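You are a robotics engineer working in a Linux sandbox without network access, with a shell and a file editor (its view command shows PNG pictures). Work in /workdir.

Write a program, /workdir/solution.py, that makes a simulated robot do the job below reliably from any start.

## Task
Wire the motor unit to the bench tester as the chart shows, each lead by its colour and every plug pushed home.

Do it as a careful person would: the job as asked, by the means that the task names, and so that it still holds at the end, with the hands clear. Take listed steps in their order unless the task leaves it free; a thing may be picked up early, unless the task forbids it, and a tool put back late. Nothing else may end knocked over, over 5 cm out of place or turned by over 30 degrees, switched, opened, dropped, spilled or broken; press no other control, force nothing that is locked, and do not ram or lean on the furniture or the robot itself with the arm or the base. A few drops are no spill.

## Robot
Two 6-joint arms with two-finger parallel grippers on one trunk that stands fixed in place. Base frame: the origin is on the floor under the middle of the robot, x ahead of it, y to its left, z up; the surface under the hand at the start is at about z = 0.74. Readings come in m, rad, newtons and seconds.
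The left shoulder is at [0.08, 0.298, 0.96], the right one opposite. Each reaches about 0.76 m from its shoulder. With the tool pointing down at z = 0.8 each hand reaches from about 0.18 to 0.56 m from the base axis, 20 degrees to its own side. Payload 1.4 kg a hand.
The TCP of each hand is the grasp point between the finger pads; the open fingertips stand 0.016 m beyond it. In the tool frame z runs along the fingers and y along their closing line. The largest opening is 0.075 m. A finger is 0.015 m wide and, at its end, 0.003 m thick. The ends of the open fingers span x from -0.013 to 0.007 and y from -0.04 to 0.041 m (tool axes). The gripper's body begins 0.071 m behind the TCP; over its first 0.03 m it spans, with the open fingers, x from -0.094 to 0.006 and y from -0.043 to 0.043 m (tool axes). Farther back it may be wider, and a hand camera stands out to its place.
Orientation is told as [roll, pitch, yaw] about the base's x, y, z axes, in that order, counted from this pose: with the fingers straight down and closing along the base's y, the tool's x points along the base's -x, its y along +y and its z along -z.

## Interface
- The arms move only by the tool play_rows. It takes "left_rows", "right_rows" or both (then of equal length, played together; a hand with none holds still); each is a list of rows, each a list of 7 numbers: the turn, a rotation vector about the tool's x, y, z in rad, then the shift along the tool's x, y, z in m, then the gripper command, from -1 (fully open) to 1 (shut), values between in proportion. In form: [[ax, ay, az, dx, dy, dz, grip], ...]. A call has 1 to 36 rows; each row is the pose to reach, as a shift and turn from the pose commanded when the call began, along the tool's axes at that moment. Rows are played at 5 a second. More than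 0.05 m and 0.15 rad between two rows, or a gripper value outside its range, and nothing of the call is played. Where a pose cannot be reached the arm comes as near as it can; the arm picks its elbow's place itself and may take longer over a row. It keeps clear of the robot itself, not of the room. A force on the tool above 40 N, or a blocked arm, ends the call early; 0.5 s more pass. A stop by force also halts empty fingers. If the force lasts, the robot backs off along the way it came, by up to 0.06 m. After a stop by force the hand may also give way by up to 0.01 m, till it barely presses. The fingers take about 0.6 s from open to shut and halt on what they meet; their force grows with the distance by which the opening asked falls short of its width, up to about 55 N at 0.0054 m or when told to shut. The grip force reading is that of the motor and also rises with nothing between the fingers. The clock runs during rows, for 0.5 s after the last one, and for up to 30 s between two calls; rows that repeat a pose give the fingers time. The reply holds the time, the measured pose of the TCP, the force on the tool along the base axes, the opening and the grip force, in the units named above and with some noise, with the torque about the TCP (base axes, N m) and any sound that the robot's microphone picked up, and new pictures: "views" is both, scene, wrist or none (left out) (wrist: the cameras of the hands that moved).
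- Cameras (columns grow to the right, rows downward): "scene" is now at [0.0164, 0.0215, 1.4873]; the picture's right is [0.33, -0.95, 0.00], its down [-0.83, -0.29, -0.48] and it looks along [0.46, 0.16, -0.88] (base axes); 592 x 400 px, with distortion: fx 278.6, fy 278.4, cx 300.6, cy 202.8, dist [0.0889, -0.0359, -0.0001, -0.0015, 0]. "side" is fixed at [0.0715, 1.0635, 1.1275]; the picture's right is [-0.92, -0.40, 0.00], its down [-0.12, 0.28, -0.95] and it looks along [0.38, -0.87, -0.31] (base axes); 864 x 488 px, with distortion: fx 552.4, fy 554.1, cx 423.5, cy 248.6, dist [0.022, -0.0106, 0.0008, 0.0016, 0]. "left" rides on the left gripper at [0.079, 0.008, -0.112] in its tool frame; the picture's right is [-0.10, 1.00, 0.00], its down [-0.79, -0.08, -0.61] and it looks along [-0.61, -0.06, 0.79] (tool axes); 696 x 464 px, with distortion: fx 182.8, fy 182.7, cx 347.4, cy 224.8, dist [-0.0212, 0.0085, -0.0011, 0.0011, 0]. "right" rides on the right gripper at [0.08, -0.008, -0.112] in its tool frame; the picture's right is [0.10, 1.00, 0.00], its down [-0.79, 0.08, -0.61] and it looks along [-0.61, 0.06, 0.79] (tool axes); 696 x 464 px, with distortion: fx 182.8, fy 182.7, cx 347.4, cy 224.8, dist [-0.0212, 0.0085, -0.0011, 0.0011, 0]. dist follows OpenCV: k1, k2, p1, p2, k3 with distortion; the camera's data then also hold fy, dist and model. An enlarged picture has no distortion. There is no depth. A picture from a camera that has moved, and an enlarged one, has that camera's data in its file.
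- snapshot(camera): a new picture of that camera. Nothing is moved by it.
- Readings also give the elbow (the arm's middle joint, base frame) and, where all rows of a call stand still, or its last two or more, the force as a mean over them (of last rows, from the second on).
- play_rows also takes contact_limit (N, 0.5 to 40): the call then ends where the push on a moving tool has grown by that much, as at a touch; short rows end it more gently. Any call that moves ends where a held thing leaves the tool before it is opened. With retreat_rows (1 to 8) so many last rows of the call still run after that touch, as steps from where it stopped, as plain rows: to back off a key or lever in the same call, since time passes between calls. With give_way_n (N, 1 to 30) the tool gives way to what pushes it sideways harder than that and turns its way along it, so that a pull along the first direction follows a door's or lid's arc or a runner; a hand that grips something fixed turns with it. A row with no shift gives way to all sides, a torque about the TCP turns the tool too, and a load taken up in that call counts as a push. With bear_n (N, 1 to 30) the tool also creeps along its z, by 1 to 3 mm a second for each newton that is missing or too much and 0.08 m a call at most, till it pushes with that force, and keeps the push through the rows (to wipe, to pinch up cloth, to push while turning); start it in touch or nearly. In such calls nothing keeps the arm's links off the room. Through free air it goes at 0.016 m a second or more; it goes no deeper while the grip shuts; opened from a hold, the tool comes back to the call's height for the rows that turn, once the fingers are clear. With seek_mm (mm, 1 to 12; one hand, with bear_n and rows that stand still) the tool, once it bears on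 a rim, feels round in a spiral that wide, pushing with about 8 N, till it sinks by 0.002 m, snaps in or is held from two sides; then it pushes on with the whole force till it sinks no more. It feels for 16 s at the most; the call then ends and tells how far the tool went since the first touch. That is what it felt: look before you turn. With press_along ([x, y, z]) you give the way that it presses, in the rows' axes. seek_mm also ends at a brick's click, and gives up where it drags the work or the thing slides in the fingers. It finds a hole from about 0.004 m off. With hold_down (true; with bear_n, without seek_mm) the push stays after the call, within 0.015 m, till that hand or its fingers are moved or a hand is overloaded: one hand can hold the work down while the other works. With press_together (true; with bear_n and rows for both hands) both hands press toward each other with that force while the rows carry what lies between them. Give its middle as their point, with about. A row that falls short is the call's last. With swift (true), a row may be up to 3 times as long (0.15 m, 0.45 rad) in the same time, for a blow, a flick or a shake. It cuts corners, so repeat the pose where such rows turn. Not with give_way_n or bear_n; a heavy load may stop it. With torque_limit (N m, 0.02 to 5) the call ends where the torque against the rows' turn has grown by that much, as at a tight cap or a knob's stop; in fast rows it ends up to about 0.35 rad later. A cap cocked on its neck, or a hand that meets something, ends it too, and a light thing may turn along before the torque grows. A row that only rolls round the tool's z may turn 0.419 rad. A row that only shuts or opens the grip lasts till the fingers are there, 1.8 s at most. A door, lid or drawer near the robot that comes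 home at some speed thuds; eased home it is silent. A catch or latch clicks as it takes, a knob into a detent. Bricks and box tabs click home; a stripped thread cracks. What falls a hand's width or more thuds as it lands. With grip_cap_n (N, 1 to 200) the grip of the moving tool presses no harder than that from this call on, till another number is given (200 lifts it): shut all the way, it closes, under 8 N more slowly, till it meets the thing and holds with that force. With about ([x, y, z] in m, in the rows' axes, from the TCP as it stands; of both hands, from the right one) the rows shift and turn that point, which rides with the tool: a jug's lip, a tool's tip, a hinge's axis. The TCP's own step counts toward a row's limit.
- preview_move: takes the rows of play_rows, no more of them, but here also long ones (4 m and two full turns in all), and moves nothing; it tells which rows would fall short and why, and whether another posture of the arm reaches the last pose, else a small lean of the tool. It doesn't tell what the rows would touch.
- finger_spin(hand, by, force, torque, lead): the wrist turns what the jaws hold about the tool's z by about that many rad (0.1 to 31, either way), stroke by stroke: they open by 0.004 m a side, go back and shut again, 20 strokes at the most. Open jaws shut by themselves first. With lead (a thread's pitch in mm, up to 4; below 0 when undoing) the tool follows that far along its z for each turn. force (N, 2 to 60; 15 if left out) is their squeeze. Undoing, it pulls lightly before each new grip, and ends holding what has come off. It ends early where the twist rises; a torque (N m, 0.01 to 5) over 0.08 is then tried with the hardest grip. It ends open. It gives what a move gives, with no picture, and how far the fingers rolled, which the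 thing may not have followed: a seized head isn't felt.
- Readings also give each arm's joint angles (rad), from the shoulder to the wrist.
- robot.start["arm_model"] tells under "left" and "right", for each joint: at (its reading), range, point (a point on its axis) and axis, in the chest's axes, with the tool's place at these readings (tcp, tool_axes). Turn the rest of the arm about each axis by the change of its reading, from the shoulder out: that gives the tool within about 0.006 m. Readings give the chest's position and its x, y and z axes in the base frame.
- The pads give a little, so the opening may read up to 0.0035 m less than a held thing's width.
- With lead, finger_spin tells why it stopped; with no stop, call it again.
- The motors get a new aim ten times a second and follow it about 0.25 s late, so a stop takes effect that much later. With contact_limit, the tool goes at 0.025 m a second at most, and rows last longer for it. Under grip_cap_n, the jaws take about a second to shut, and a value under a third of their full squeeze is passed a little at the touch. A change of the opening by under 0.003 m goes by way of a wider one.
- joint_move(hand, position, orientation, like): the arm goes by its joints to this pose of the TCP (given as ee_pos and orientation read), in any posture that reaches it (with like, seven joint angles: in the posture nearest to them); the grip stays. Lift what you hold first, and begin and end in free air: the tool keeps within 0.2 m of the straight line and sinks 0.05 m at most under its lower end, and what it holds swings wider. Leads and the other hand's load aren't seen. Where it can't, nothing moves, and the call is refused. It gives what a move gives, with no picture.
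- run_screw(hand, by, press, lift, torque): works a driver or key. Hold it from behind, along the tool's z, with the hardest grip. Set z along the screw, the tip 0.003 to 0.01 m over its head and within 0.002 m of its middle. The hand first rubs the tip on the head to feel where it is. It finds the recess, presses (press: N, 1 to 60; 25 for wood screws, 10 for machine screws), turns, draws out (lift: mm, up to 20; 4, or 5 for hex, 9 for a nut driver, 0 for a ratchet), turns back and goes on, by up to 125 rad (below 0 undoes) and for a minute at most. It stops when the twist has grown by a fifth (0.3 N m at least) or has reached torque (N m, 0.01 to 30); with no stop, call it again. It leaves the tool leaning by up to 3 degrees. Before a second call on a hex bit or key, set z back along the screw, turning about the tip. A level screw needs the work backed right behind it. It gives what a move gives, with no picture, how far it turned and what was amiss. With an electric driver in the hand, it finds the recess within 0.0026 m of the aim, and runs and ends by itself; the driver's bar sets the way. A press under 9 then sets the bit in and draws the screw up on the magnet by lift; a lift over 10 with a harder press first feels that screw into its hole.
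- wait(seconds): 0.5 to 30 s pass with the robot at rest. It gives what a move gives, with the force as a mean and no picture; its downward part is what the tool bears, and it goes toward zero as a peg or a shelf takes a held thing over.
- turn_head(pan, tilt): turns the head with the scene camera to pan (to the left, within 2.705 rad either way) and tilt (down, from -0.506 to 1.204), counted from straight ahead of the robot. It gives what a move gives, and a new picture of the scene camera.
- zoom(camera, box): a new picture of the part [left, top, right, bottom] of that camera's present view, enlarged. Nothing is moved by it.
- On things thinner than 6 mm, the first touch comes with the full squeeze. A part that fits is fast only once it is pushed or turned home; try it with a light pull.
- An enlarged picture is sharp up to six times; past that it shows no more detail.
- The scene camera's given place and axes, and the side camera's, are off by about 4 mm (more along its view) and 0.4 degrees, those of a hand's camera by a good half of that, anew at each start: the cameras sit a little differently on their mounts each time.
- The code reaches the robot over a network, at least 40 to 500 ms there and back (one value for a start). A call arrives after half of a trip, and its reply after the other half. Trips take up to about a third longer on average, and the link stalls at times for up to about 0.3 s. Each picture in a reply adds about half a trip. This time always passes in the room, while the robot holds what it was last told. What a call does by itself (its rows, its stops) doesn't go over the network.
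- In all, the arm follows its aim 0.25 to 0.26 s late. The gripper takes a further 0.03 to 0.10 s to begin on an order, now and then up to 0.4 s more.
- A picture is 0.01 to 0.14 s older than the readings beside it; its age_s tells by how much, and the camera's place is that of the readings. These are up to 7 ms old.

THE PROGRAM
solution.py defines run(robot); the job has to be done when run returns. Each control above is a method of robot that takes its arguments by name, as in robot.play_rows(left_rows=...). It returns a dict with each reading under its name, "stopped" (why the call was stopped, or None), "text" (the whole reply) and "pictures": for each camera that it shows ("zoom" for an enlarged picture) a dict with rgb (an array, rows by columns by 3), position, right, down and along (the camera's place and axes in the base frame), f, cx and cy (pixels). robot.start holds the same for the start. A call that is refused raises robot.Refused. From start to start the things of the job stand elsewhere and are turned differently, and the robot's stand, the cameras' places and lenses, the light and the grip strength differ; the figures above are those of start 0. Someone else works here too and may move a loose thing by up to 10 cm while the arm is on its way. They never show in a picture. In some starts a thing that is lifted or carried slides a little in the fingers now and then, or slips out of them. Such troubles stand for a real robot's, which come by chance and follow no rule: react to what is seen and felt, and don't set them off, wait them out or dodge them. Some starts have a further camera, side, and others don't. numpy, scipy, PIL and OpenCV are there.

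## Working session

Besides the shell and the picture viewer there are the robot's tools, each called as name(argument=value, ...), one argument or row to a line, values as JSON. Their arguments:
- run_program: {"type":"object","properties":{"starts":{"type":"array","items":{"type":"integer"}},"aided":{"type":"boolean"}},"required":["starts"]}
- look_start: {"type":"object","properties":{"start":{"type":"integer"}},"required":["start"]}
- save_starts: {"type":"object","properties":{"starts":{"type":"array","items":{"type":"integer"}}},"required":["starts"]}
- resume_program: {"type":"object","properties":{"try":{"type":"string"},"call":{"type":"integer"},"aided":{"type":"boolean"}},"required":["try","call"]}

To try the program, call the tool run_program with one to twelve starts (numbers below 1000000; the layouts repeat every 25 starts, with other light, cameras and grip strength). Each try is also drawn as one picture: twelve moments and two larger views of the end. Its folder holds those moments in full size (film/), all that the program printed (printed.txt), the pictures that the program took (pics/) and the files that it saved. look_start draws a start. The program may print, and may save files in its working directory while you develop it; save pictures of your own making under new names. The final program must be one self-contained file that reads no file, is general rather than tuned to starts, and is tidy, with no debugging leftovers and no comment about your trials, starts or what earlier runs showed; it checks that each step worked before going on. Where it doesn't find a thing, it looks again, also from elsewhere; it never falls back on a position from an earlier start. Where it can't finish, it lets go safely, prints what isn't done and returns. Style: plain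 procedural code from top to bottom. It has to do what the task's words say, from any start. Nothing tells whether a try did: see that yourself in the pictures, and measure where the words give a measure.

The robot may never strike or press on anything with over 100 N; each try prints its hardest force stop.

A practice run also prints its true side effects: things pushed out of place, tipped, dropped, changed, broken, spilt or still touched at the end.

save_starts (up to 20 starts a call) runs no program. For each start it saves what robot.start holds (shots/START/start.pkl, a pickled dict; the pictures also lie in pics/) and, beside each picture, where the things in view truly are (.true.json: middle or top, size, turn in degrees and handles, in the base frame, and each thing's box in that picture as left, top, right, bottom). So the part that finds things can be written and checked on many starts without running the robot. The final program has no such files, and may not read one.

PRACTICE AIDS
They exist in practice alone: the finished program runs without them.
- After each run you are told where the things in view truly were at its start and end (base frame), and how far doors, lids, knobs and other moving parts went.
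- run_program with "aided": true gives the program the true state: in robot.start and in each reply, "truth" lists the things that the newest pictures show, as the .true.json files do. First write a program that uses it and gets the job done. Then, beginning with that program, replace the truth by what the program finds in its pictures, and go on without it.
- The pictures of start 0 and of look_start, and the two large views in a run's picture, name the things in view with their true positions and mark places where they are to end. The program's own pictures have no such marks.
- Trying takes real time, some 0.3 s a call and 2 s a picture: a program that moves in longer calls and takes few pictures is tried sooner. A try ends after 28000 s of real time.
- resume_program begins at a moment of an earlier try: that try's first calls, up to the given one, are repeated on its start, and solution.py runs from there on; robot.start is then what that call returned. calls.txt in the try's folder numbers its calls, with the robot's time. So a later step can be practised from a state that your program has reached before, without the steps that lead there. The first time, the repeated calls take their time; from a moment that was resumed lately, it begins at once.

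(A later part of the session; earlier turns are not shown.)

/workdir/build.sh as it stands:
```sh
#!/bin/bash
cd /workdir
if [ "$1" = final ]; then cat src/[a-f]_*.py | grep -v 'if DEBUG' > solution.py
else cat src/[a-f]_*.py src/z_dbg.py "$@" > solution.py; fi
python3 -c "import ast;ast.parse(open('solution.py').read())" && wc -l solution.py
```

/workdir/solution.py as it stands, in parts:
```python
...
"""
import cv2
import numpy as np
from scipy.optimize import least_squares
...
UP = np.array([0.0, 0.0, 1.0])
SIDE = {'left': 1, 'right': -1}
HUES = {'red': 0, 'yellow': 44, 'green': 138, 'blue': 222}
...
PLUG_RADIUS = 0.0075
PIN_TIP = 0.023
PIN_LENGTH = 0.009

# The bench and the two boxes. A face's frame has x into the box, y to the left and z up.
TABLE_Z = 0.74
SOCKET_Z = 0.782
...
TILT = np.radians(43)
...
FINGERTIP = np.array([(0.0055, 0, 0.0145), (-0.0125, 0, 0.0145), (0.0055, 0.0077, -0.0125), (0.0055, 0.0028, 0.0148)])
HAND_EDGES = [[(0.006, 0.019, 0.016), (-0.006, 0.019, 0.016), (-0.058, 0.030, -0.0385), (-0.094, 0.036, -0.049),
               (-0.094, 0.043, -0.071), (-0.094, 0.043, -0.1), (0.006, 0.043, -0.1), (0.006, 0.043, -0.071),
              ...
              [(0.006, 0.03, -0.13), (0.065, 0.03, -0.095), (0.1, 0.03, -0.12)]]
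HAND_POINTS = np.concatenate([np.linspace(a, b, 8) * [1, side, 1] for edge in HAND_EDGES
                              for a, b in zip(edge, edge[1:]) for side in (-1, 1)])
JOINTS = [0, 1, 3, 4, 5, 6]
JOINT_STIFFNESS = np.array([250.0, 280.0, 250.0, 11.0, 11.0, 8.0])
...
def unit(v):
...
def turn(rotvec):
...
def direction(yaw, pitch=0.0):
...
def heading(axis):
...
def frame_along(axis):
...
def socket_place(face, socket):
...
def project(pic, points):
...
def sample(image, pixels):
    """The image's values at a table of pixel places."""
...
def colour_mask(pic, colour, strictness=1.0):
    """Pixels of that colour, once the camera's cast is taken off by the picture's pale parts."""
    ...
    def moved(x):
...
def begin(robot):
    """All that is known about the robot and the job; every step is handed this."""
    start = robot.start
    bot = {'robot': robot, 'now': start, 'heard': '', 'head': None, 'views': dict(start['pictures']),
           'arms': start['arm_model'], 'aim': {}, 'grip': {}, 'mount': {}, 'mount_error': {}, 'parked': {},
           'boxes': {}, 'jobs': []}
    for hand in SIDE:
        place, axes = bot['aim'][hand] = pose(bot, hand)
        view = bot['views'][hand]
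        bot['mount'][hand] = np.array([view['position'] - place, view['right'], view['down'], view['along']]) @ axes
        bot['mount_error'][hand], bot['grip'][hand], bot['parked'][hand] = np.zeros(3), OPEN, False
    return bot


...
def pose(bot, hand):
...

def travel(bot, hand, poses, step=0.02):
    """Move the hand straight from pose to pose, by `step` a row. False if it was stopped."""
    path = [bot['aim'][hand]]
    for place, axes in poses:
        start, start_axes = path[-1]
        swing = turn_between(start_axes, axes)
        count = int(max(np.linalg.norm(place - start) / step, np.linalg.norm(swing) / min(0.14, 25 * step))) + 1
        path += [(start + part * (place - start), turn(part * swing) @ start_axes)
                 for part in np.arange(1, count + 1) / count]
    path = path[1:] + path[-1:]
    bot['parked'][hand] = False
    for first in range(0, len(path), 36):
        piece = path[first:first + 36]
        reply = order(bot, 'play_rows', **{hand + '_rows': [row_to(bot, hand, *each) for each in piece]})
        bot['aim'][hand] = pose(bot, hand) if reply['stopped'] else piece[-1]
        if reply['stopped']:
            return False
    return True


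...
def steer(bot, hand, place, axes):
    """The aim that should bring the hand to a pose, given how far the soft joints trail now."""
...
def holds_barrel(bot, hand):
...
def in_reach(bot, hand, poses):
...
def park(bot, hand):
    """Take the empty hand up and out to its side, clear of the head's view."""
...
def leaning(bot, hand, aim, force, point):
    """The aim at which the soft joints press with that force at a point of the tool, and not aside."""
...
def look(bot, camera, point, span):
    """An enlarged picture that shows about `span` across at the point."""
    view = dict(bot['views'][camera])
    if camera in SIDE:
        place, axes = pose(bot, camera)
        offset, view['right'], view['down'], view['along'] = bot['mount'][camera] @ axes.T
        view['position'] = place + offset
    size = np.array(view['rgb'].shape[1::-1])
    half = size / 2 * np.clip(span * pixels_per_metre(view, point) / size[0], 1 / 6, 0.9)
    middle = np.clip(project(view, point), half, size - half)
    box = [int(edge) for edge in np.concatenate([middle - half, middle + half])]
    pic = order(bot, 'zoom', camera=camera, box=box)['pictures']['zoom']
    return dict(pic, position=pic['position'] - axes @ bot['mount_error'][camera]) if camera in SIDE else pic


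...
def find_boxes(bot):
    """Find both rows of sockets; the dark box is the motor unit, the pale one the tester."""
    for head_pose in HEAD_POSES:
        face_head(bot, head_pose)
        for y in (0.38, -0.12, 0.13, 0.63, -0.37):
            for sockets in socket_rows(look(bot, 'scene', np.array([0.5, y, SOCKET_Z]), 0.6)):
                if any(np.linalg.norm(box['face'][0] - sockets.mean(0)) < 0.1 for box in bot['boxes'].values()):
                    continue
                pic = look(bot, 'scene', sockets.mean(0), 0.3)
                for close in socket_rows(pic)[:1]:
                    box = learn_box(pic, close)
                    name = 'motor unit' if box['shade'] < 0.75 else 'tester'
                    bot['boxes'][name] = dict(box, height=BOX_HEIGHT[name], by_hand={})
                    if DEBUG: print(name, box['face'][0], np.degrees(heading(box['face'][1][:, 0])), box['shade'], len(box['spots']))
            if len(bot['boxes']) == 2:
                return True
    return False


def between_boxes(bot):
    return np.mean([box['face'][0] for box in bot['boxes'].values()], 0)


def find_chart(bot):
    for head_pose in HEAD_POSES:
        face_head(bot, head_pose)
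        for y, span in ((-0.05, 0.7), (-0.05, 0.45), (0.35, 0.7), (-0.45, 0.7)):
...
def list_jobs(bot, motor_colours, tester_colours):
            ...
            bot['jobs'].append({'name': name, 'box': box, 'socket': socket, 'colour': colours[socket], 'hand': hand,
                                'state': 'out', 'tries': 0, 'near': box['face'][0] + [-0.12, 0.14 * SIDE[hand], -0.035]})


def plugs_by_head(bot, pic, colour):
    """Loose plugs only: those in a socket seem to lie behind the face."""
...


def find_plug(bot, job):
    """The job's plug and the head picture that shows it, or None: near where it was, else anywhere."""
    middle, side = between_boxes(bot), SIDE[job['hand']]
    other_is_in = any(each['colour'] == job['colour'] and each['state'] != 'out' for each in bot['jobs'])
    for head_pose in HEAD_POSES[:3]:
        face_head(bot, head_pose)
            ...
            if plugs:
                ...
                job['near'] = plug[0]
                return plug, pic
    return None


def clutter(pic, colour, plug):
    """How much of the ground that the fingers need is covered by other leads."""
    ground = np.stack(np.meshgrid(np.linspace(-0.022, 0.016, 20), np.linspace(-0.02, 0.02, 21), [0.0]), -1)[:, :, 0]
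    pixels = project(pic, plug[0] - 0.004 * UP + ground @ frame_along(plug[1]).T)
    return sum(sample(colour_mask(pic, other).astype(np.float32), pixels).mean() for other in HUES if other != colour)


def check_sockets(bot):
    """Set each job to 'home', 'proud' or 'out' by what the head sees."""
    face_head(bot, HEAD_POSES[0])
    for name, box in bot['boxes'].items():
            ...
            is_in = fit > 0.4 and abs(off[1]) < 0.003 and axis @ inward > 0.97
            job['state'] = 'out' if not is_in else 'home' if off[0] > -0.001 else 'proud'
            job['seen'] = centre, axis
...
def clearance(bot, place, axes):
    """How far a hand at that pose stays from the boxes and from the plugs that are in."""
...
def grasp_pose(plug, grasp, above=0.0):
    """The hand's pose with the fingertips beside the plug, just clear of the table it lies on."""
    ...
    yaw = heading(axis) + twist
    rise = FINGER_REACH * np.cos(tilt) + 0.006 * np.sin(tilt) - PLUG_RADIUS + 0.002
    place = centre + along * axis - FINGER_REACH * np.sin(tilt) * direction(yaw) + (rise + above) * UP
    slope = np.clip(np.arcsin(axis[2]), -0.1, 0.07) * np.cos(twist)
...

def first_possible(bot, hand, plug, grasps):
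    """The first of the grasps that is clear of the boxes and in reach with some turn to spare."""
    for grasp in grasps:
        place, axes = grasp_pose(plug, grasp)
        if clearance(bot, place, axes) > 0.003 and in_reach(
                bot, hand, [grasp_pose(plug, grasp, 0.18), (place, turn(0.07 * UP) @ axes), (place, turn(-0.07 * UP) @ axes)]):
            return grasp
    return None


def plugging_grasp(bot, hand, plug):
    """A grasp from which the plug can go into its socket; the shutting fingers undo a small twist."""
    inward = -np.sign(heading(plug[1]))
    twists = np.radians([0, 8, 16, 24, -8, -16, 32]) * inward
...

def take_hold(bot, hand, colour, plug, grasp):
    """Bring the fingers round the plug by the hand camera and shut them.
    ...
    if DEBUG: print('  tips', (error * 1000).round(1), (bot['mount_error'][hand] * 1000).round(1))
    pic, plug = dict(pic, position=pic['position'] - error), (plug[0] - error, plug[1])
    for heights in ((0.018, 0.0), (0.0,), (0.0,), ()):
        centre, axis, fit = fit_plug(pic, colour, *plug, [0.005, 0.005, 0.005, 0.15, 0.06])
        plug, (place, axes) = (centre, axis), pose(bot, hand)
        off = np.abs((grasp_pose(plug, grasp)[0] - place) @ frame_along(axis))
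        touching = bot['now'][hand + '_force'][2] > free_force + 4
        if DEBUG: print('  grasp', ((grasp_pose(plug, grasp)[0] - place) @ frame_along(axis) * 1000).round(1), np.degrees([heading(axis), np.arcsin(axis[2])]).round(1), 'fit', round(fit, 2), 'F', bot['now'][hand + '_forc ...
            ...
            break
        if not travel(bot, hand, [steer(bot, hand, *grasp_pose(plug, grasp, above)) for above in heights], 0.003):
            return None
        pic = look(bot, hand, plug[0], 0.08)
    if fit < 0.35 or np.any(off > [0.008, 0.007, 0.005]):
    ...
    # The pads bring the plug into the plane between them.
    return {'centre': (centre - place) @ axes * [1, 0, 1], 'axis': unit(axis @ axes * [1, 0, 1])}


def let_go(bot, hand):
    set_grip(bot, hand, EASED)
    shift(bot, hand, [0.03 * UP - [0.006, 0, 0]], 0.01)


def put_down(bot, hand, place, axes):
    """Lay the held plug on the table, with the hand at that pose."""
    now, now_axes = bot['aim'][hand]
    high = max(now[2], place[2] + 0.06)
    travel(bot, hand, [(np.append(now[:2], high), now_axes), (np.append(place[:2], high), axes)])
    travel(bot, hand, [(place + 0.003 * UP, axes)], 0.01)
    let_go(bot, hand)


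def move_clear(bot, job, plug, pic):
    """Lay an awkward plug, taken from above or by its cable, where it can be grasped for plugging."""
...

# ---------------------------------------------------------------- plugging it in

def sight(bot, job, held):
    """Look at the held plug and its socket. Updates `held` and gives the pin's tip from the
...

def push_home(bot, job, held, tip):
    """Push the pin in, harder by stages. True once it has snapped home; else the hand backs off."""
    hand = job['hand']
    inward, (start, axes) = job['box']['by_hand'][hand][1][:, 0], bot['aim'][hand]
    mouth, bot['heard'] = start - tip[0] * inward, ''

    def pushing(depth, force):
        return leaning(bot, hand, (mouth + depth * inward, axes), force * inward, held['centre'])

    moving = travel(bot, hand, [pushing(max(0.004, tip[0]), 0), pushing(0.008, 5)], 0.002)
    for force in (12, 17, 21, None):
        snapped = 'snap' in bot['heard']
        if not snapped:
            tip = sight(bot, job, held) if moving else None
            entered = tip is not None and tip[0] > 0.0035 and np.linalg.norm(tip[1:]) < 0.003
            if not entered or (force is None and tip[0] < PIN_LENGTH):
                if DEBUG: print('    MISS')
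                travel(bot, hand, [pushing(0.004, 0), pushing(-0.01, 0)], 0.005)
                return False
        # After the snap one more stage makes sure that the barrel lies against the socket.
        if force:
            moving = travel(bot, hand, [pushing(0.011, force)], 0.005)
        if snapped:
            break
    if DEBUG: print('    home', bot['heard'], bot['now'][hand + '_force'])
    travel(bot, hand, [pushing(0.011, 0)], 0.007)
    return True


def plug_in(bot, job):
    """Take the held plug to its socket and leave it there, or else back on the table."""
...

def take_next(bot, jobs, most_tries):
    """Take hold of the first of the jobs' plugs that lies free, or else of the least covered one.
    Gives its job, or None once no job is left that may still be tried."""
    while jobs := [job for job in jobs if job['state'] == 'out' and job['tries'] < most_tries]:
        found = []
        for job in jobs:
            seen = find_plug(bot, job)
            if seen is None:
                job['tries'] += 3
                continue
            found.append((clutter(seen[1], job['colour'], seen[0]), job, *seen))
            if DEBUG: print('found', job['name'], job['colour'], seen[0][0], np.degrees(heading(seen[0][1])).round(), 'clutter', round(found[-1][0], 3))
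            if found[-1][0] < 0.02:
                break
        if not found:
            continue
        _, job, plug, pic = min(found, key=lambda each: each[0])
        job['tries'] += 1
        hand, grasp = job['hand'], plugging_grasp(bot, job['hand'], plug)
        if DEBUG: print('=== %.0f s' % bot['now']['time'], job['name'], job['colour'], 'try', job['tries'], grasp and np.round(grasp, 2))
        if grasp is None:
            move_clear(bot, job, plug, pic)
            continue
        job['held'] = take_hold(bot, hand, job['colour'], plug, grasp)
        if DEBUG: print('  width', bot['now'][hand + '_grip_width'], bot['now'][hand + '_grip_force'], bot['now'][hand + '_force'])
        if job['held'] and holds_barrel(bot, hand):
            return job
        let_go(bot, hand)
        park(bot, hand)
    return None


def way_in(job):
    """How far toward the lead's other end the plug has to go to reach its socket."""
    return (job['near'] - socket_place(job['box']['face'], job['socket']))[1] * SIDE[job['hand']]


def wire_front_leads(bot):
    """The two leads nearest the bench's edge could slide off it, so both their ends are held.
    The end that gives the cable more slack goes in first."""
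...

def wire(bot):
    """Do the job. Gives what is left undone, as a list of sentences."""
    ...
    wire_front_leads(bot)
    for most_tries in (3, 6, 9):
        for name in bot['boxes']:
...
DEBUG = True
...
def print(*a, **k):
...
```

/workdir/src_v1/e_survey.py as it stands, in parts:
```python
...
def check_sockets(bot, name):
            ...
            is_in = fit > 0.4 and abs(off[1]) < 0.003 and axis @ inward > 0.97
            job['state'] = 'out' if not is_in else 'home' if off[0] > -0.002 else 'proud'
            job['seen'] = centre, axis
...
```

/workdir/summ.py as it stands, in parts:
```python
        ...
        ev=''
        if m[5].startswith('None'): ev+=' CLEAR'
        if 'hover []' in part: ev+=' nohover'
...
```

View /workdir/tmp/m.png

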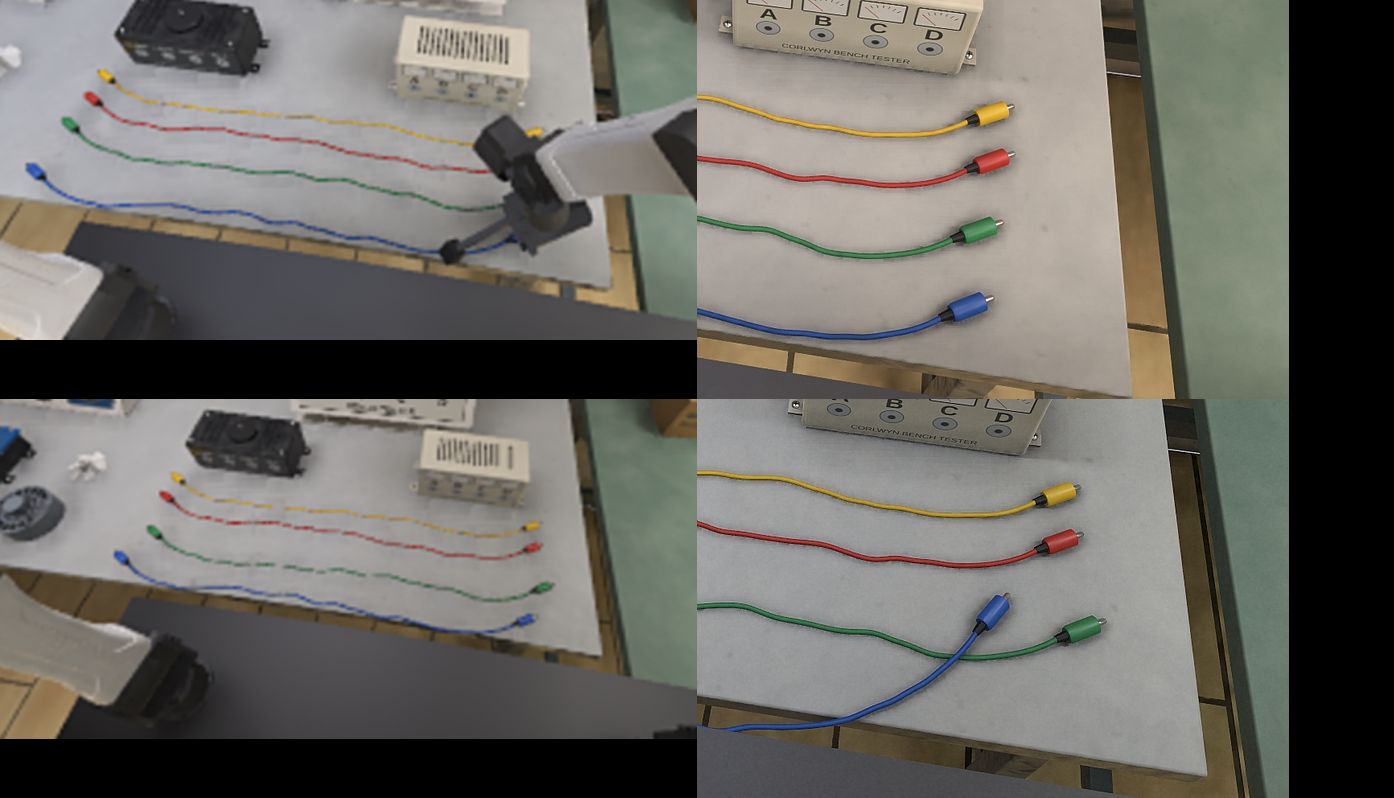

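```bash
cd /workdir && python3 - <<'E'
def sub(path, old, new, count=1):
    t=open(path).read()
    assert t.count(old)>=1, (path, old[:60])
    open(path,'w').write(t.replace(old,new,count))
def between(path, a, b, new):
    t=open(path).read()
    i=t.index(a); j=t.index(b,i) if b else len(t)
    open(path,'w').write(t[:i]+new+t[j:])

A,D,E,F=('src/'+n+'.py' for n in ('a_head','d_move','e_survey','f_task'))
sub(A,"PIN_LENGTH = 0.009\n","PIN_LENGTH = 0.009\nLEAD_SPAN = 0.68\n")
between(A,"HAND_EDGES =","HAND_POINTS =","""HAND_EDGES = [[(0.006, 0.019, 0.016), (-0.006, 0.019, 0.016), (-0.058, 0.032, -0.0385), (-0.094, 0.043, -0.049),
               (-0.094, 0.043, -0.1), (0.006, 0.043, -0.1), (0.006, 0.043, -0.055), (0.006, 0.019, 0.016)],
              [(-0.094, 0.043, -0.055), (-0.06, 0.043, -0.055), (0.006, 0.043, -0.055)],
              [(0.006, 0.015, -0.13), (0.065, 0.02, -0.095), (0.1, 0.02, -0.12)]]
""")
sub(A,"JOINTS = [0,","""# A grasp: the hand's twist against the plug, its tilt, and the place along the plug.
PLUGGING_GRASPS = [(twist, TILT, 0.001) for twist in np.radians([0, 8, -8, 16, -16, 24, -24, 32, -32])]
MAKESHIFT_GRASPS = [(twist + flip, tilt, along) for along in (0.0, -0.034) for twist in (0.0, 0.4, -0.4)
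                    for tilt in (0.3, 0.0, TILT) for flip in (0.0, np.pi)]
JOINTS = [0,""")

sub(D,"'mount_error': {}, 'parked': {},\n           'boxes'","'mount_error': {'scene': np.zeros(3)},\n           'parked': {}, 'boxes'")
sub(D,"def travel(bot, hand, poses, step=0.02):","def travel(bot, hand, poses, step=0.02, **limits):")
sub(D,"for each in piece]})","for each in piece]}, **limits)")
sub(D,"""    view = dict(bot['views'][camera])
    if camera in SIDE:
        place, axes = pose(bot, camera)
""","""    view, axes = dict(bot['views'][camera]), np.eye(3)
    if camera in SIDE:
        place, axes = pose(bot, camera)
""")
sub(D,"bot['mount_error'][camera]) if camera in SIDE else pic","bot['mount_error'][camera])")

sub(E,"""            if len(bot['boxes']) == 2:
                return True
    return False
""","""            if len(bot['boxes']) == 2:
                level_head(bot)
                return True
    return False


def level_head(bot):
    \"\"\"Correct the head camera's height by the height at which it sees the sockets.\"\"\"
    bot['mount_error']['scene'] = (between_boxes(bot)[2] - SOCKET_Z) * UP
    for box in bot['boxes'].values():
        box['face'] = box['face'][0] - bot['mount_error']['scene'], box['face'][1]
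""")
sub(E,"""'state': 'out', 'tries': 0, 'near': box""","""'state': 'out', 'held': None, 'tries': 0, 'failed': [],
                                'near': box""")
sub(E,"""def plugs_by_head""","""def other_end(bot, job):
    return next(each for each in bot['jobs'] if each['colour'] == job['colour'] and each is not job)


def plugs_by_head""")
sub(E,"""    other_is_in = any(each['colour'] == job['colour'] and each['state'] != 'out' for each in bot['jobs'])
""","""    other_is_in = other_end(bot, job)['state'] != 'out'
""")
sub(E,"""                return plug, pic
""","""                others = sum(colour_mask(pic, colour) for colour in HUES if colour != job['colour'])
                return plug, dict(pic, others=others.astype(np.float32))
""")
sub(E,"def clutter(pic, colour, plug):","def clutter(pic, plug):")
between(E,"    pixels = project(pic, plug[0] - 0.004 * UP","\n\ndef check_sockets","    return sample(pic['others'], project(pic, plug[0] - 0.004 * UP + ground @ frame_along(plug[1]).T)).mean()\n")
sub(E,"off[0] > -0.001 else","off[0] > -0.002 else")

sub(F,"- PLUG_RADIUS + 0.002\n","- PLUG_RADIUS + 0.0007\n")
between(F,"def first_possible","def take_hold",'''def first_possible(bot, hand, plug, grasps):
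    """The first of the grasps that is well clear of the boxes and in reach with some turn to spare."""
    gaps = [clearance(bot, *grasp_pose(plug, grasp)) for grasp in grasps]
    if DEBUG and min(gaps) < 0.015: print('  gaps', (np.array(gaps[:9]) * 1000).round())
    for gap, grasp in sorted(zip(gaps, grasps), key=lambda each: each[0] < 0.012):
        place, axes = grasp_pose(plug, grasp)
        spare = [(place, turn(side * 0.07 * UP) @ axes) for side in (1, -1)]
        if gap > 0.006 and in_reach(bot, hand, [grasp_pose(plug, grasp, 0.18), *spare]):
            return grasp
    return None


''')
sub(F,"""        if not travel(bot, hand, [steer(bot, hand, *grasp_pose(plug, grasp, above)) for above in heights], 0.003):
            return None
""","""        way_down = [steer(bot, hand, *grasp_pose(plug, grasp, above)) for above in heights]
        stopped = not travel(bot, hand, way_down, 0.003, contact_limit=14)
""")
sub(F,"touching = bot['now'][hand + '_force'][2] > free_force + 4","touching = stopped or bot['now'][hand + '_force'][2] > free_force + 4")
sub(F,"""(plug[0] - error, plug[1])
""","""(plug[0] - error, plug[1])
    stopped = False
""")
sub(F,"""    return {'centre': (centre - place) @ axes * [1, 0, 1], 'axis': unit(axis @ axes * [1, 0, 1])}""",
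"""    return {'hand': hand, 'centre': (centre - place) @ axes * [1, 0, 1], 'axis': unit(axis @ axes * [1, 0, 1])}""")
between(F,"def move_clear","\n\n# ---------------------------------------------------------------- plugging it in",'''def free_spots(bot, job, pic):
    """Places for a plug in front of its box, best first: bare, and with little slack in the cable."""
    side, face, other = SIDE[job['hand']], job['box']['face'], other_end(bot, job)
    anchor = other['near'] if other['held'] else socket_place(other['box']['face'], other['socket'])
    tied = other['held'] or other['state'] != 'out'

    def cost(spot):
        span = np.linalg.norm(spot[0] - anchor)
        cramped = clearance(bot, *grasp_pose(spot, PLUGGING_GRASPS[0])) < 0.02
        return (3 * clutter(pic, spot) + cramped + bool(tied and span > LEAD_SPAN) - 0.5 * span
                + 0.5 * abs(face[0][0] - 0.1 - spot[0][0]))

    return sorted([(np.array([face[0][0] - x, face[0][1] + y * side, TABLE_Z + PLUG_RADIUS]), direction(yaw * side))
                   for x in np.arange(0.06, 0.16, 0.015) for y in np.arange(-0.1, 0.2, 0.015)
                   for yaw in (0.7, 1.0)], key=cost)


def pick_up(bot, job, plug, pic):
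    """Take the plug ready for its socket or, where that can't be done, in any way that lets it be
    moved. What has failed at this place is not tried again."""
    failed = [grasp for place, grasp in job['failed'] if np.linalg.norm(place - plug[0]) < 0.01]
    busy = [each['held']['hand'] for each in bot['jobs'] if each['held']]
    ways = [(job['hand'], [] if failed else PLUGGING_GRASPS)]
    ways += [(hand, MAKESHIFT_GRASPS) for hand in sorted(SIDE, key=lambda hand: hand != job['hand'])]
    for hand, grasps in ways:
        grasp = hand not in busy and first_possible(bot, hand, plug, [each for each in grasps if each not in failed])
        if not grasp:
            continue
        makeshift = grasps is MAKESHIFT_GRASPS
        if DEBUG: print('=== %.0f s' % bot['now']['time'], job['name'], job['colour'], 'try', job['tries'], 'None' * makeshift, hand, np.round(grasp, 2))
        held = take_hold(bot, hand, job['colour'], plug, grasp)
        if DEBUG: print('  width', bot['now'][hand + '_grip_width'], bot['now'][hand + '_grip_force'], bot['now'][hand + '_force'])
        if held and (holds_barrel(bot, hand) or (makeshift and bot['now'][hand + '_grip_width'] > 0.001)):
            job['held'] = dict(held, spots=free_spots(bot, job, pic) if makeshift else [])
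        else:
            job['failed'].append((plug[0], grasp))
            let_go(bot, hand)
            park(bot, hand)
        return


def lay_clear(bot, job):
    """Lay a plug that is held in a makeshift way on the best free spot that the hand can reach."""
    hand, centre = job['held']['hand'], job['held']['centre']
    place, axes = bot['aim'][hand]
    now = heading(axes @ job['held']['axis'])
    for spot, part in product(job['held']['spots'][::20], (1.0, 0.6, 0.0)):
        swing = np.clip((heading(spot[1]) - now + np.pi) % (2 * np.pi) - np.pi, -2, 2)
        turned = turn(part * swing * UP) @ axes
        goal = place + (spot[0] - job['near'] + (axes - turned) @ centre) * [1, 1, 0]
        if in_reach(bot, hand, [(place + 0.06 * UP, axes), (goal, turned)]):
            if DEBUG: print('  lay at', spot[0], np.degrees(heading(spot[1])).round(), part)
            put_down(bot, hand, goal, turned)
            job['near'] = spot[0]
            return
    let_go(bot, hand)
''')
sub(A,"import cv2\n","from itertools import product\n\nimport cv2\n")
between(F,"def push_home","def plug_in",'''def push_home(bot, job, held, tip):
    """Push the pin in, harder by stages, till it snaps home; True if it did, else the hand backs off."""
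    hand = job['hand']
    inward, (start, axes) = job['box']['by_hand'][hand][1][:, 0], bot['aim'][hand]
    mouth, at_rest, bot['heard'] = start - tip[0] * inward, np.array(bot['now'][hand + '_force']), ''

    def pushing(depth, push=0 * UP):
        return leaning(bot, hand, (mouth + depth * inward, axes), push, held['centre'])

    moving = travel(bot, hand, [pushing(max(0.004, tip[0])), pushing(0.008, 5 * inward)], 0.002)
    push = 12 * inward
    for wanted in (None, 17, 20, 23):
        tip = sight(bot, job, held) if moving and 'snap' not in bot['heard'] else None
        if tip is None or tip[0] < 0.0035 or np.linalg.norm(tip[1:]) > 0.003:
            break
        if wanted:
            push = push + 0.8 * (wanted * inward + bot['now'][hand + '_force'] - at_rest)
            if DEBUG: print('    push', push.round(1))
        moving = travel(bot, hand, [pushing(0.011, push)], 0.005)
    if DEBUG: print('    home' if bot['heard'] else '    MISS', bot['heard'], bot['now'][hand + '_force'])
    travel(bot, hand, [pushing(0.0105)], 0.007)
    if 'snap' not in bot['heard']:
        travel(bot, hand, [pushing(-0.012)], 0.005)
    return 'snap' in bot['heard']


''')
sub(F,"""    else:
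        let_go(bot, hand)
    park(bot, hand)


def push_again""","""    else:
        let_go(bot, hand)


def deliver(bot, job):
    if job['held']['spots']:
        lay_clear(bot, job)
    else:
        plug_in(bot, job)
    park(bot, job['held']['hand'])
    job['held'] = None


def push_again""")
between(F,"def take_next","def wire(bot)",'''def take_next(bot, jobs, most_tries):
    """Take hold of the first of the jobs' plugs that lies free, or else of the least covered one.
    Gives its job, or None once no job is left that may still be tried."""
    while jobs := [job for job in jobs if job['state'] == 'out' and job['tries'] < most_tries]:
        found = []
        for job in jobs:
            seen = find_plug(bot, job)
            if seen is None:
                job['tries'] += 4
                continue
            found.append((clutter(seen[1], seen[0]), job, *seen))
            if DEBUG: print('found', job['name'], job['colour'], seen[0][0], np.degrees(heading(seen[0][1])).round(), 'clutter', round(found[-1][0], 3))
            if found[-1][0] < 0.02:
                break
        if found:
            _, job, plug, pic = min(found, key=lambda each: each[0])
            job['tries'] += 1
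            pick_up(bot, job, plug, pic)
            if job['held']:
                return job
    return None


def slack_given(job):
    """How far toward the lead's other end a held plug goes next."""
    way = (job['near'] - socket_place(job['box']['face'], job['socket']))[1] * SIDE[job['hand']]
    return -1.0 if job['held']['spots'] else way


def wire_front_leads(bot):
    """The two leads nearest the bench's edge could slide off it, so one end is held while the
    other is moved. The end that gives the cable more slack goes first."""
    found = [job for job in bot['jobs'] if job['hand'] == 'left' and find_plug(bot, job)]
    for front in sorted(found, key=lambda job: job['near'][0])[:2]:
        while ends := [job for job in (front, other_end(bot, front)) if job['held'] or take_next(bot, [job], 4)]:
            deliver(bot, max(ends, key=slack_given))


''')
sub(F,"(3, 6, 9)","(4, 8, 12)")
sub(F,"""most_tries):
                plug_in(bot, job)""","""most_tries):
                deliver(bot, job)""")
sub('summ.py',"m[5].startswith('None')","'None' in m[5]")
E
./build.sh && python3 -m pyflakes solution.py 2>&1 | head
```

```text
1114 solution.py
python3.13: No module named pyflakes
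```

run_program(
  starts=[102,114,105,106],
)

```text
start 102: the program crashed; ended at 125 s after 101 calls; force stops 1, the hardest at 47 N; side effects: none; picture: runs/016_start102/film.png
truly, at the start (base frame, m): red lead middle [0.354, 0.17, 0.743]; red plug middle [0.383, 0.543, 0.747], turned -28.0 degrees; red plug middle [0.383, -0.203, 0.747], turned -152.0 degrees; blue lead middle [0.218, 0.189, 0.743]; blue plug middle [0.25, 0.563, 0.747], turned -28.0 degrees; blue plug middle [0.245, -0.184, 0.747], turned -152.0 degrees; yellow lead middle [0.4, 0.17, 0.743]; yellow plug middle [0.429, 0.543, 0.747], turned -28.0 degrees; yellow plug middle [0.429, -0.203, 0.747], turned -152.0 degrees; green lead middle [0.277, 0.155, 0.743]; green plug middle [0.306, 0.529, 0.747], turned -28.0 degrees; green plug middle [0.308, -0.218, 0.747], turned -152.0 degrees
truly, at the end (base frame, m): red lead middle [0.354, 0.17, 0.743]; red plug middle [0.383, 0.543, 0.747], turned -28.0 degrees; red plug middle [0.383, -0.203, 0.747], turned -152.0 degrees; blue lead middle [0.217, 0.171, 0.705]; blue plug middle [0.235, 0.44, 0.75], turned -49.0 degrees; blue plug middle [0.452, 0.002, 0.782], turned -90.0 degrees; yellow lead middle [0.4, 0.17, 0.743]; yellow plug middle [0.429, 0.543, 0.747], turned -28.0 degrees; yellow plug middle [0.429, -0.203, 0.747], turned -152.0 degrees; green lead middle [0.278, 0.155, 0.743]; green plug middle [0.315, 0.525, 0.747], turned -33.0 degrees; green plug middle [0.308, -0.218, 0.747], turned -152.0 degrees; outlet guard middle [0.305, 0.77, 0.77], turned -90.0 degrees; new impeller middle [0.43, 0.74, 0.752], turned -80.0 degrees
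Traceback (most recent call last):
  File "solution.py", line 1090, in run
    undone = wire(bot)
  File "solution.py", line 1068, in wire
    wire_front_leads(bot)
    ~~~~~~~~~~~~~~~~^^^^^
  File "solution.py", line 1056, in wire_front_leads
    while ends := [job for job in (front, other_end(bot, front)) if job['held'] or take_next(bot, [job], 4)]:
                                                                                   ~~~~~~~~~^^^^^^^^^^^^^^^
  File "solution.py", line 1039, in take_next
    pick_up(bot, job, plug, pic)
    ~~~~~~~^^^^^^^^^^^^^^^^^^^^^
  File "solution.py", line 845, in pick_up
    grasp = hand not in busy and first_possible(bot, hand, plug, [each for each in grasps if each not in failed])
                                 ~~~~~~~~~~~~~~^^^^^^^^^^^^^^^^^^^^^^^^^^^^^^^^^^^^^^^^^^^^^^^^^^^^^^^^^^^^^^^^^^
  File "solution.py", line 757, in first_possible
    if DEBUG and min(gaps) < 0.015: print('  gaps', (np.array(gaps[:9]) * 1000).round())
                 ~~~^^^^^^
ValueError: min() iterable argument is empty

start 114: the program ran to its end; ended at 436 s after 243 calls; force stops 0; side effects: none; picture: runs/016_start114/film.png
truly, at the start (base frame, m): red lead middle [0.354, 0.22, 0.743]; red plug middle [0.383, 0.593, 0.747], turned -28.0 degrees; red plug middle [0.383, -0.153, 0.747], turned -152.0 degrees; blue lead middle [0.224, 0.238, 0.743]; blue plug middle [0.249, 0.612, 0.747], turned -27.0 degrees; blue plug middle [0.257, -0.135, 0.747], turned -151.0 degrees; yellow lead middle [0.4, 0.22, 0.743]; yellow plug middle [0.429, 0.593, 0.747], turned -28.0 degrees; yellow plug middle [0.429, -0.153, 0.747], turned -152.0 degrees; green lead middle [0.296, 0.231, 0.743]; green plug middle [0.331, 0.604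, 0.747], turned -29.0 degrees; green plug middle [0.32, -0.143, 0.747], turned -153.0 degrees
truly, at the end (base frame, m): red lead middle [0.335, 0.24, 0.754]; red plug middle [0.452, 0.532, 0.782], turned -90.0 degrees; red plug middle [0.452, -0.044, 0.782], turned -90.0 degrees; blue lead middle [0.293, 0.24, 0.755]; blue plug middle [0.452, 0.484, 0.782], turned -90.0 degrees; blue plug middle [0.452, 0.052, 0.782], turned -90.0 degrees; yellow lead middle [0.332, 0.16, 0.754]; yellow plug middle [0.452, 0.436, 0.782], turned -90.0 degrees; yellow plug middle [0.451, -0.092, 0.782], turned -90.0 degrees; green lead middle [0.276, 0.197, 0.753]; green plug middle [0.452, 0.388, 0.782], turned -90.0 degrees; green plug middle [0.452, 0.004, 0.782], turned -90.0 degrees; outlet guard middle [0.305, 0.82, 0.77], turned -90.0 degrees
All four leads are wired as the chart shows.

start 105: the program crashed; ended at 360 s after 189 calls; force stops 0; side effects: none; picture: runs/016_start105/film.png
truly, at the start (base frame, m): red lead middle [0.454, 0.02, 0.743]; red plug middle [0.483, 0.393, 0.747], turned -28.0 degrees; red plug middle [0.483, -0.353, 0.747], turned -152.0 degrees; blue lead middle [0.352, -0.04, 0.743]; blue plug middle [0.36, 0.334, 0.747], turned -25.0 degrees; blue plug middle [0.401, -0.411, 0.747], turned -149.0 degrees; yellow lead middle [0.5, 0.02, 0.743]; yellow plug middle [0.529, 0.393, 0.747], turned -28.0 degrees; yellow plug middle [0.529, -0.354, 0.747], turned -152.0 degrees; green lead middle [0.394, 0.044, 0.743]; green plug middle [0.422, 0.417, 0.747], turned -28.0 degrees; green plug middle [0.424, -0.329, 0.747], turned -152.0 degrees; outlet guard middle [0.405, 0.62, 0.77], turned -90.0 degrees; new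 impeller middle [0.53, 0.59, 0.752], turned -80.0 degrees
truly, at the end (base frame, m): red lead middle [0.443, 0.034, 0.753]; red plug middle [0.551, 0.331, 0.782], turned -89.0 degrees; red plug middle [0.552, -0.244, 0.782], turned -90.0 degrees; blue lead middle [0.384, 0.054, 0.756]; blue plug middle [0.551, 0.284, 0.782], turned -90.0 degrees; blue plug middle [0.551, -0.148, 0.782], turned -89.0 degrees; yellow lead middle [0.476, 0.001, 0.749]; yellow plug middle [0.552, 0.236, 0.783], turned -90.0 degrees; yellow plug middle [0.527, -0.343, 0.747], turned -149.0 degrees; green lead middle [0.381, 0.007, 0.754]; green plug middle [0.55, 0.188, 0.782], turned -91.0 degrees; green plug middle [0.551, -0.196, 0.782], turned -89.0 degrees; outlet guard middle [0.405, 0.62, 0.77], turned -90.0 degrees
Traceback (most recent call last):
  File "solution.py", line 1090, in run
    undone = wire(bot)
  File "solution.py", line 1071, in wire
    while job := take_next(bot, [job for job in bot['jobs'] if job['name'] == name], most_tries):
                 ~~~~~~~~~^^^^^^^^^^^^^^^^^^^^^^^^^^^^^^^^^^^^^^^^^^^^^^^^^^^^^^^^^^^^^^^^^^^^^^
  File "solution.py", line 1039, in take_next
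    pick_up(bot, job, plug, pic)
    ~~~~~~~^^^^^^^^^^^^^^^^^^^^^
  File "solution.py", line 845, in pick_up
    grasp = hand not in busy and first_possible(bot, hand, plug, [each for each in grasps if each not in failed])
                                 ~~~~~~~~~~~~~~^^^^^^^^^^^^^^^^^^^^^^^^^^^^^^^^^^^^^^^^^^^^^^^^^^^^^^^^^^^^^^^^^^
  File "solution.py", line 757, in first_possible
    if DEBUG and min(gaps) < 0.015: print('  gaps', (np.array(gaps[:9]) * 1000).round())
                 ~~~^^^^^^
ValueError: min() iterable argument is empty

start 106: the program ran to its end; ended at 357 s after 232 calls; force stops 0; side effects: none; picture: runs/016_start106/film.png
truly, at the start (base frame, m): red lead middle [0.328, 0.109, 0.743]; red plug middle [0.353, 0.483, 0.747], turned -27.0 degrees; red plug middle [0.359, -0.264, 0.747], turned -152.0 degrees; blue lead middle [0.231, 0.197, 0.743]; blue plug middle [0.25, 0.571, 0.747], turned -26.0 degrees; blue plug middle [0.271, -0.176, 0.747], turned -150.0 degrees; yellow lead middle [0.399, 0.187, 0.743]; yellow plug middle [0.431, 0.56, 0.747], turned -28.0 degrees; yellow plug middle [0.426, -0.186, 0.747], turned -152.0 degrees; green lead middle [0.31, 0.169, 0.743]; green plug middle [0.337, 0.543, 0.747], turned -27.0 degrees; green plug middle [0.359, -0.197, 0.747], turned -140.0 degrees
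truly, at the end (base frame, m): red lead middle [0.335, 0.187, 0.754]; red plug middle [0.452, 0.482, 0.782], turned -90.0 degrees; red plug middle [0.452, -0.094, 0.782], turned -90.0 degrees; blue lead middle [0.29, 0.195, 0.754]; blue plug middle [0.452, 0.434, 0.782], turned -90.0 degrees; blue plug middle [0.452, 0.002, 0.782], turned -90.0 degrees; yellow lead middle [0.324, 0.121, 0.753]; yellow plug middle [0.45, 0.386, 0.782], turned -91.0 degrees; yellow plug middle [0.452, -0.142, 0.782], turned -89.0 degrees; green lead middle [0.275, 0.157, 0.753]; green plug middle [0.452, 0.338, 0.782], turned -90.0 degrees; green plug middle [0.452, -0.046, 0.782], turned -90.0 degrees; outlet guard middle [0.305, 0.77, 0.77], turned -90.0 degrees; new impeller middle [0.43, 0.74, 0.752], turned -80.0 degrees
All four leads are wired as the chart shows.
```

```bash
cd /workdir && sed -i 's/if DEBUG and min(gaps) < 0.015/if DEBUG and min(gaps, default=1) < 0.015/' src/f_task.py; python3 summ.py 016; grep -v "face \|  held \|  tip \|preview" runs/016_start102/log.txt | cut -c1-190 | head -50; tail -9 runs/016_start105/log.txt | cut -c1-190
```

```text
016_start102 <Mb 8s w0.0309 short> <Tb 43s CLEAR stopped*1> Tb4 <Mg 116s w0.0307 stopped*1> | min None und motor unit green [0.3114 0.5299 0.7474] 57.0 clutter 0.0
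016_start105 <Tb 28s stopped*1> Tb6 Mb4 Mg5 Tg4 My5 Mr5 Tr5 <Ty 344s CLEAR w0.0303 short> | min None nd tester yellow [ 0.5315 -0.3485  0.7474] -59.0 clutter 0.0
016_start106 <Tb 21s CLEAR> Mb4 Tb4 Mg4 Tg4 My3 Mr4 Tr4 <Ty 295s CLEAR w0.002> <Ty 319s Fz10> Ty4 | min -1.1 OK
016_start114 <Tb 27s CLEAR> Mb5 Tb4 Mg4 Tg5 My4 Mr4 Tr7 <Ty 364s CLEAR> Ty4 | min 0.1 OK
  #4   #5 motor unit [0.4596 0.4124 0.7823] -0.2434582860552412 0.4813106 212
  #6   #7 tester [ 0.4621 -0.0662  0.7748] -0.2410554650400719 1.0370238 177
  #8   #9   #10   #11   #12   #13 found motor unit blue [0.2471 0.5676 0.7473] 62.0 clutter 0.0
=== 8 s motor unit blue try 1  left [0.14 0.75 0.  ]
  #17   hover [array([-3.7, 14.4,  8.8])]
  ! 18 play_rows left hand out of reach, approached as far as the arm can: row 3 (row 3: the arm would meet the robot's body; short by 0.01 m and 0.035 rad)
  #19   tips [0. 0. 0.] [0. 0. 0.]
  grasp [ 10.6   6.8 -46.9] [61.3  3.9] fit 0.84 F [0.3, -1.3, 1.9]
  ! 20 play_rows left hand out of reach, approached as far as the arm can: row 2 (row 2: the arm would meet the robot's body; short by 0.005 m and 0.017 rad)
  #21   grasp [ 10.8   6.8 -46.8] [61.4  3.8] fit 0.82 F [0.4, -1.0, 2.4]
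  ! 22 play_rows left hand out of reach, approached as far as the arm can: row 2 (row 2: the arm would meet the robot's body; short by 0.005 m and 0.017 rad)
  #23   grasp [ 10.7   6.8 -46.7] [61.3  3.8] fit 0.86 F [0.5, -1.4, 1.9]
  ! 24 play_rows left hand out of reach, approached as far as the arm can: row 2 (row 2: the arm would meet the robot's body; short by 0.005 m and 0.017 rad)
  #25   grasp [ 10.8   6.7 -46.6] [61.3  3.8] fit 0.84 F [-0.3, -0.9, 2.5]
  width 0.0309 0.0 [-0.3, -0.9, 2.5]
  ! 27 play_rows left hand out of reach, approached as far as the arm can: row 1 (row 1: the arm would meet the robot's body; short by 0.008 m and 0.0 rad)
  ! 28 play_rows left hand out of reach, approached as far as the arm can: row 1 (row 1: the arm would meet the robot's body; short by 0.036 m and 0.0 rad)
  #29   #30   #31   #32   #33   #35   #36   #37   #38   #39   #41   #42   #43   #44   #45   #47 found tester blue [ 0.2412 -0.1783  0.7473] -62.0 clutter 0.0
=== 43 s tester blue try 1 None right [0. 0. 0.]
  #61   hover [array([ 3.4, -6.2, -4.8])]
  #63   tips [ 3.  -0.8 -1.1] [-2.   2.3  1.1]
  grasp [  4.9   3.2 -21.1] [-64.4  -1.6] fit 0.81 F [-0.6, 0.5, 2.1]
  ! 64 play_rows stopped in row 10 (right hand): the force on the tool changed by as much as was asked; the commanded pose now lies on the row's line, as far along as the tool got
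  #65   grasp [ 1.  -0.1 -0.7] [-64.2  -2. ] fit 0.75 F [2.6, -0.1, 1.4]
  width 0.0128 55.9 [2.0, 0.0, -0.4]
  lay at [ 0.3571 -0.2662  0.7475] -40.0 1.0
  #73 found tester blue [ 0.3532 -0.2682  0.7473] -40.0 clutter 0.0
=== 72 s tester blue try 2  right [0.   0.75 0.  ]
  #76   hover [array([ 4.7, -7.1, -5.9])]
  #78   tips [0. 0. 0.] [-2.   2.3  1.1]
  grasp [ 10.9   0.3 -18.9] [-41.  -12.2] fit 0.84 F [-0.8, 1.0, 1.5]
  #80   grasp [-0.6  0.   1.1] [-40.9 -12. ] fit 0.86 F [-0.5, 0.3, 2.6]
  width 0.0128 55.9 [-0.4, 1.3, 2.0]
=== 85 s tester blue try 2 carry
  ! 90 play_rows heard: snap
    home heard: snap [-15.8, -1.1, 7.4]
  #95 found motor unit green [0.3025 0.5331 0.7474] 62.0 clutter 0.0
=== 116 s motor unit green try 1  left [0.   0.75 0.  ]
  ! 97 play_rows stopped in row 4 (left hand): the force on the tool passed its limit at 47 N (the readings are from after the stop); the commanded pose is now the measured one
  width 0.0307 0.3 [-1.5, -2.2, 3.0]
  #101 found motor unit green [0.3114 0.5299 0.7474] 57.0 clutter 0.0
  ! 180 preview_move right hand would fall short: row 1, 2, 3 (row 1: joint 6 at its end (1 is at the shoulder); short by 0.261 m and 1.466 rad; another posture of the arm reaches the last p
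=== 344 s tester yellow try 1 None right [-0.4  0.   0. ]
  ! 182 play_rows right hand out of reach, approached as far as the arm can: row 14 (row 14: joint 4 at its end (1 is at the shoulder); short by 0.007 m and 0.0 rad)
  #183   hover [array([10.3,  5.6,  3.7])]
  #185   tips [0. 0. 0.] [ 1.1 -0.5  0. ]
  grasp [ 22.7  16.5 -25. ] [-58.6  -0.3] fit 0.0 F [-4.9, -0.1, 2.4]
  width 0.0303 0.1 [-4.9, -0.1, 2.4]
  ! 188 play_rows right hand out of reach, approached as far as the arm can: row 4 (row 4: joint 4 at its end (1 is at the shoulder); short by 0.028 m and 0.0 rad)
  #189 found tester yellow [ 0.5315 -0.3485  0.7474] -59.0 clutter 0.0
```

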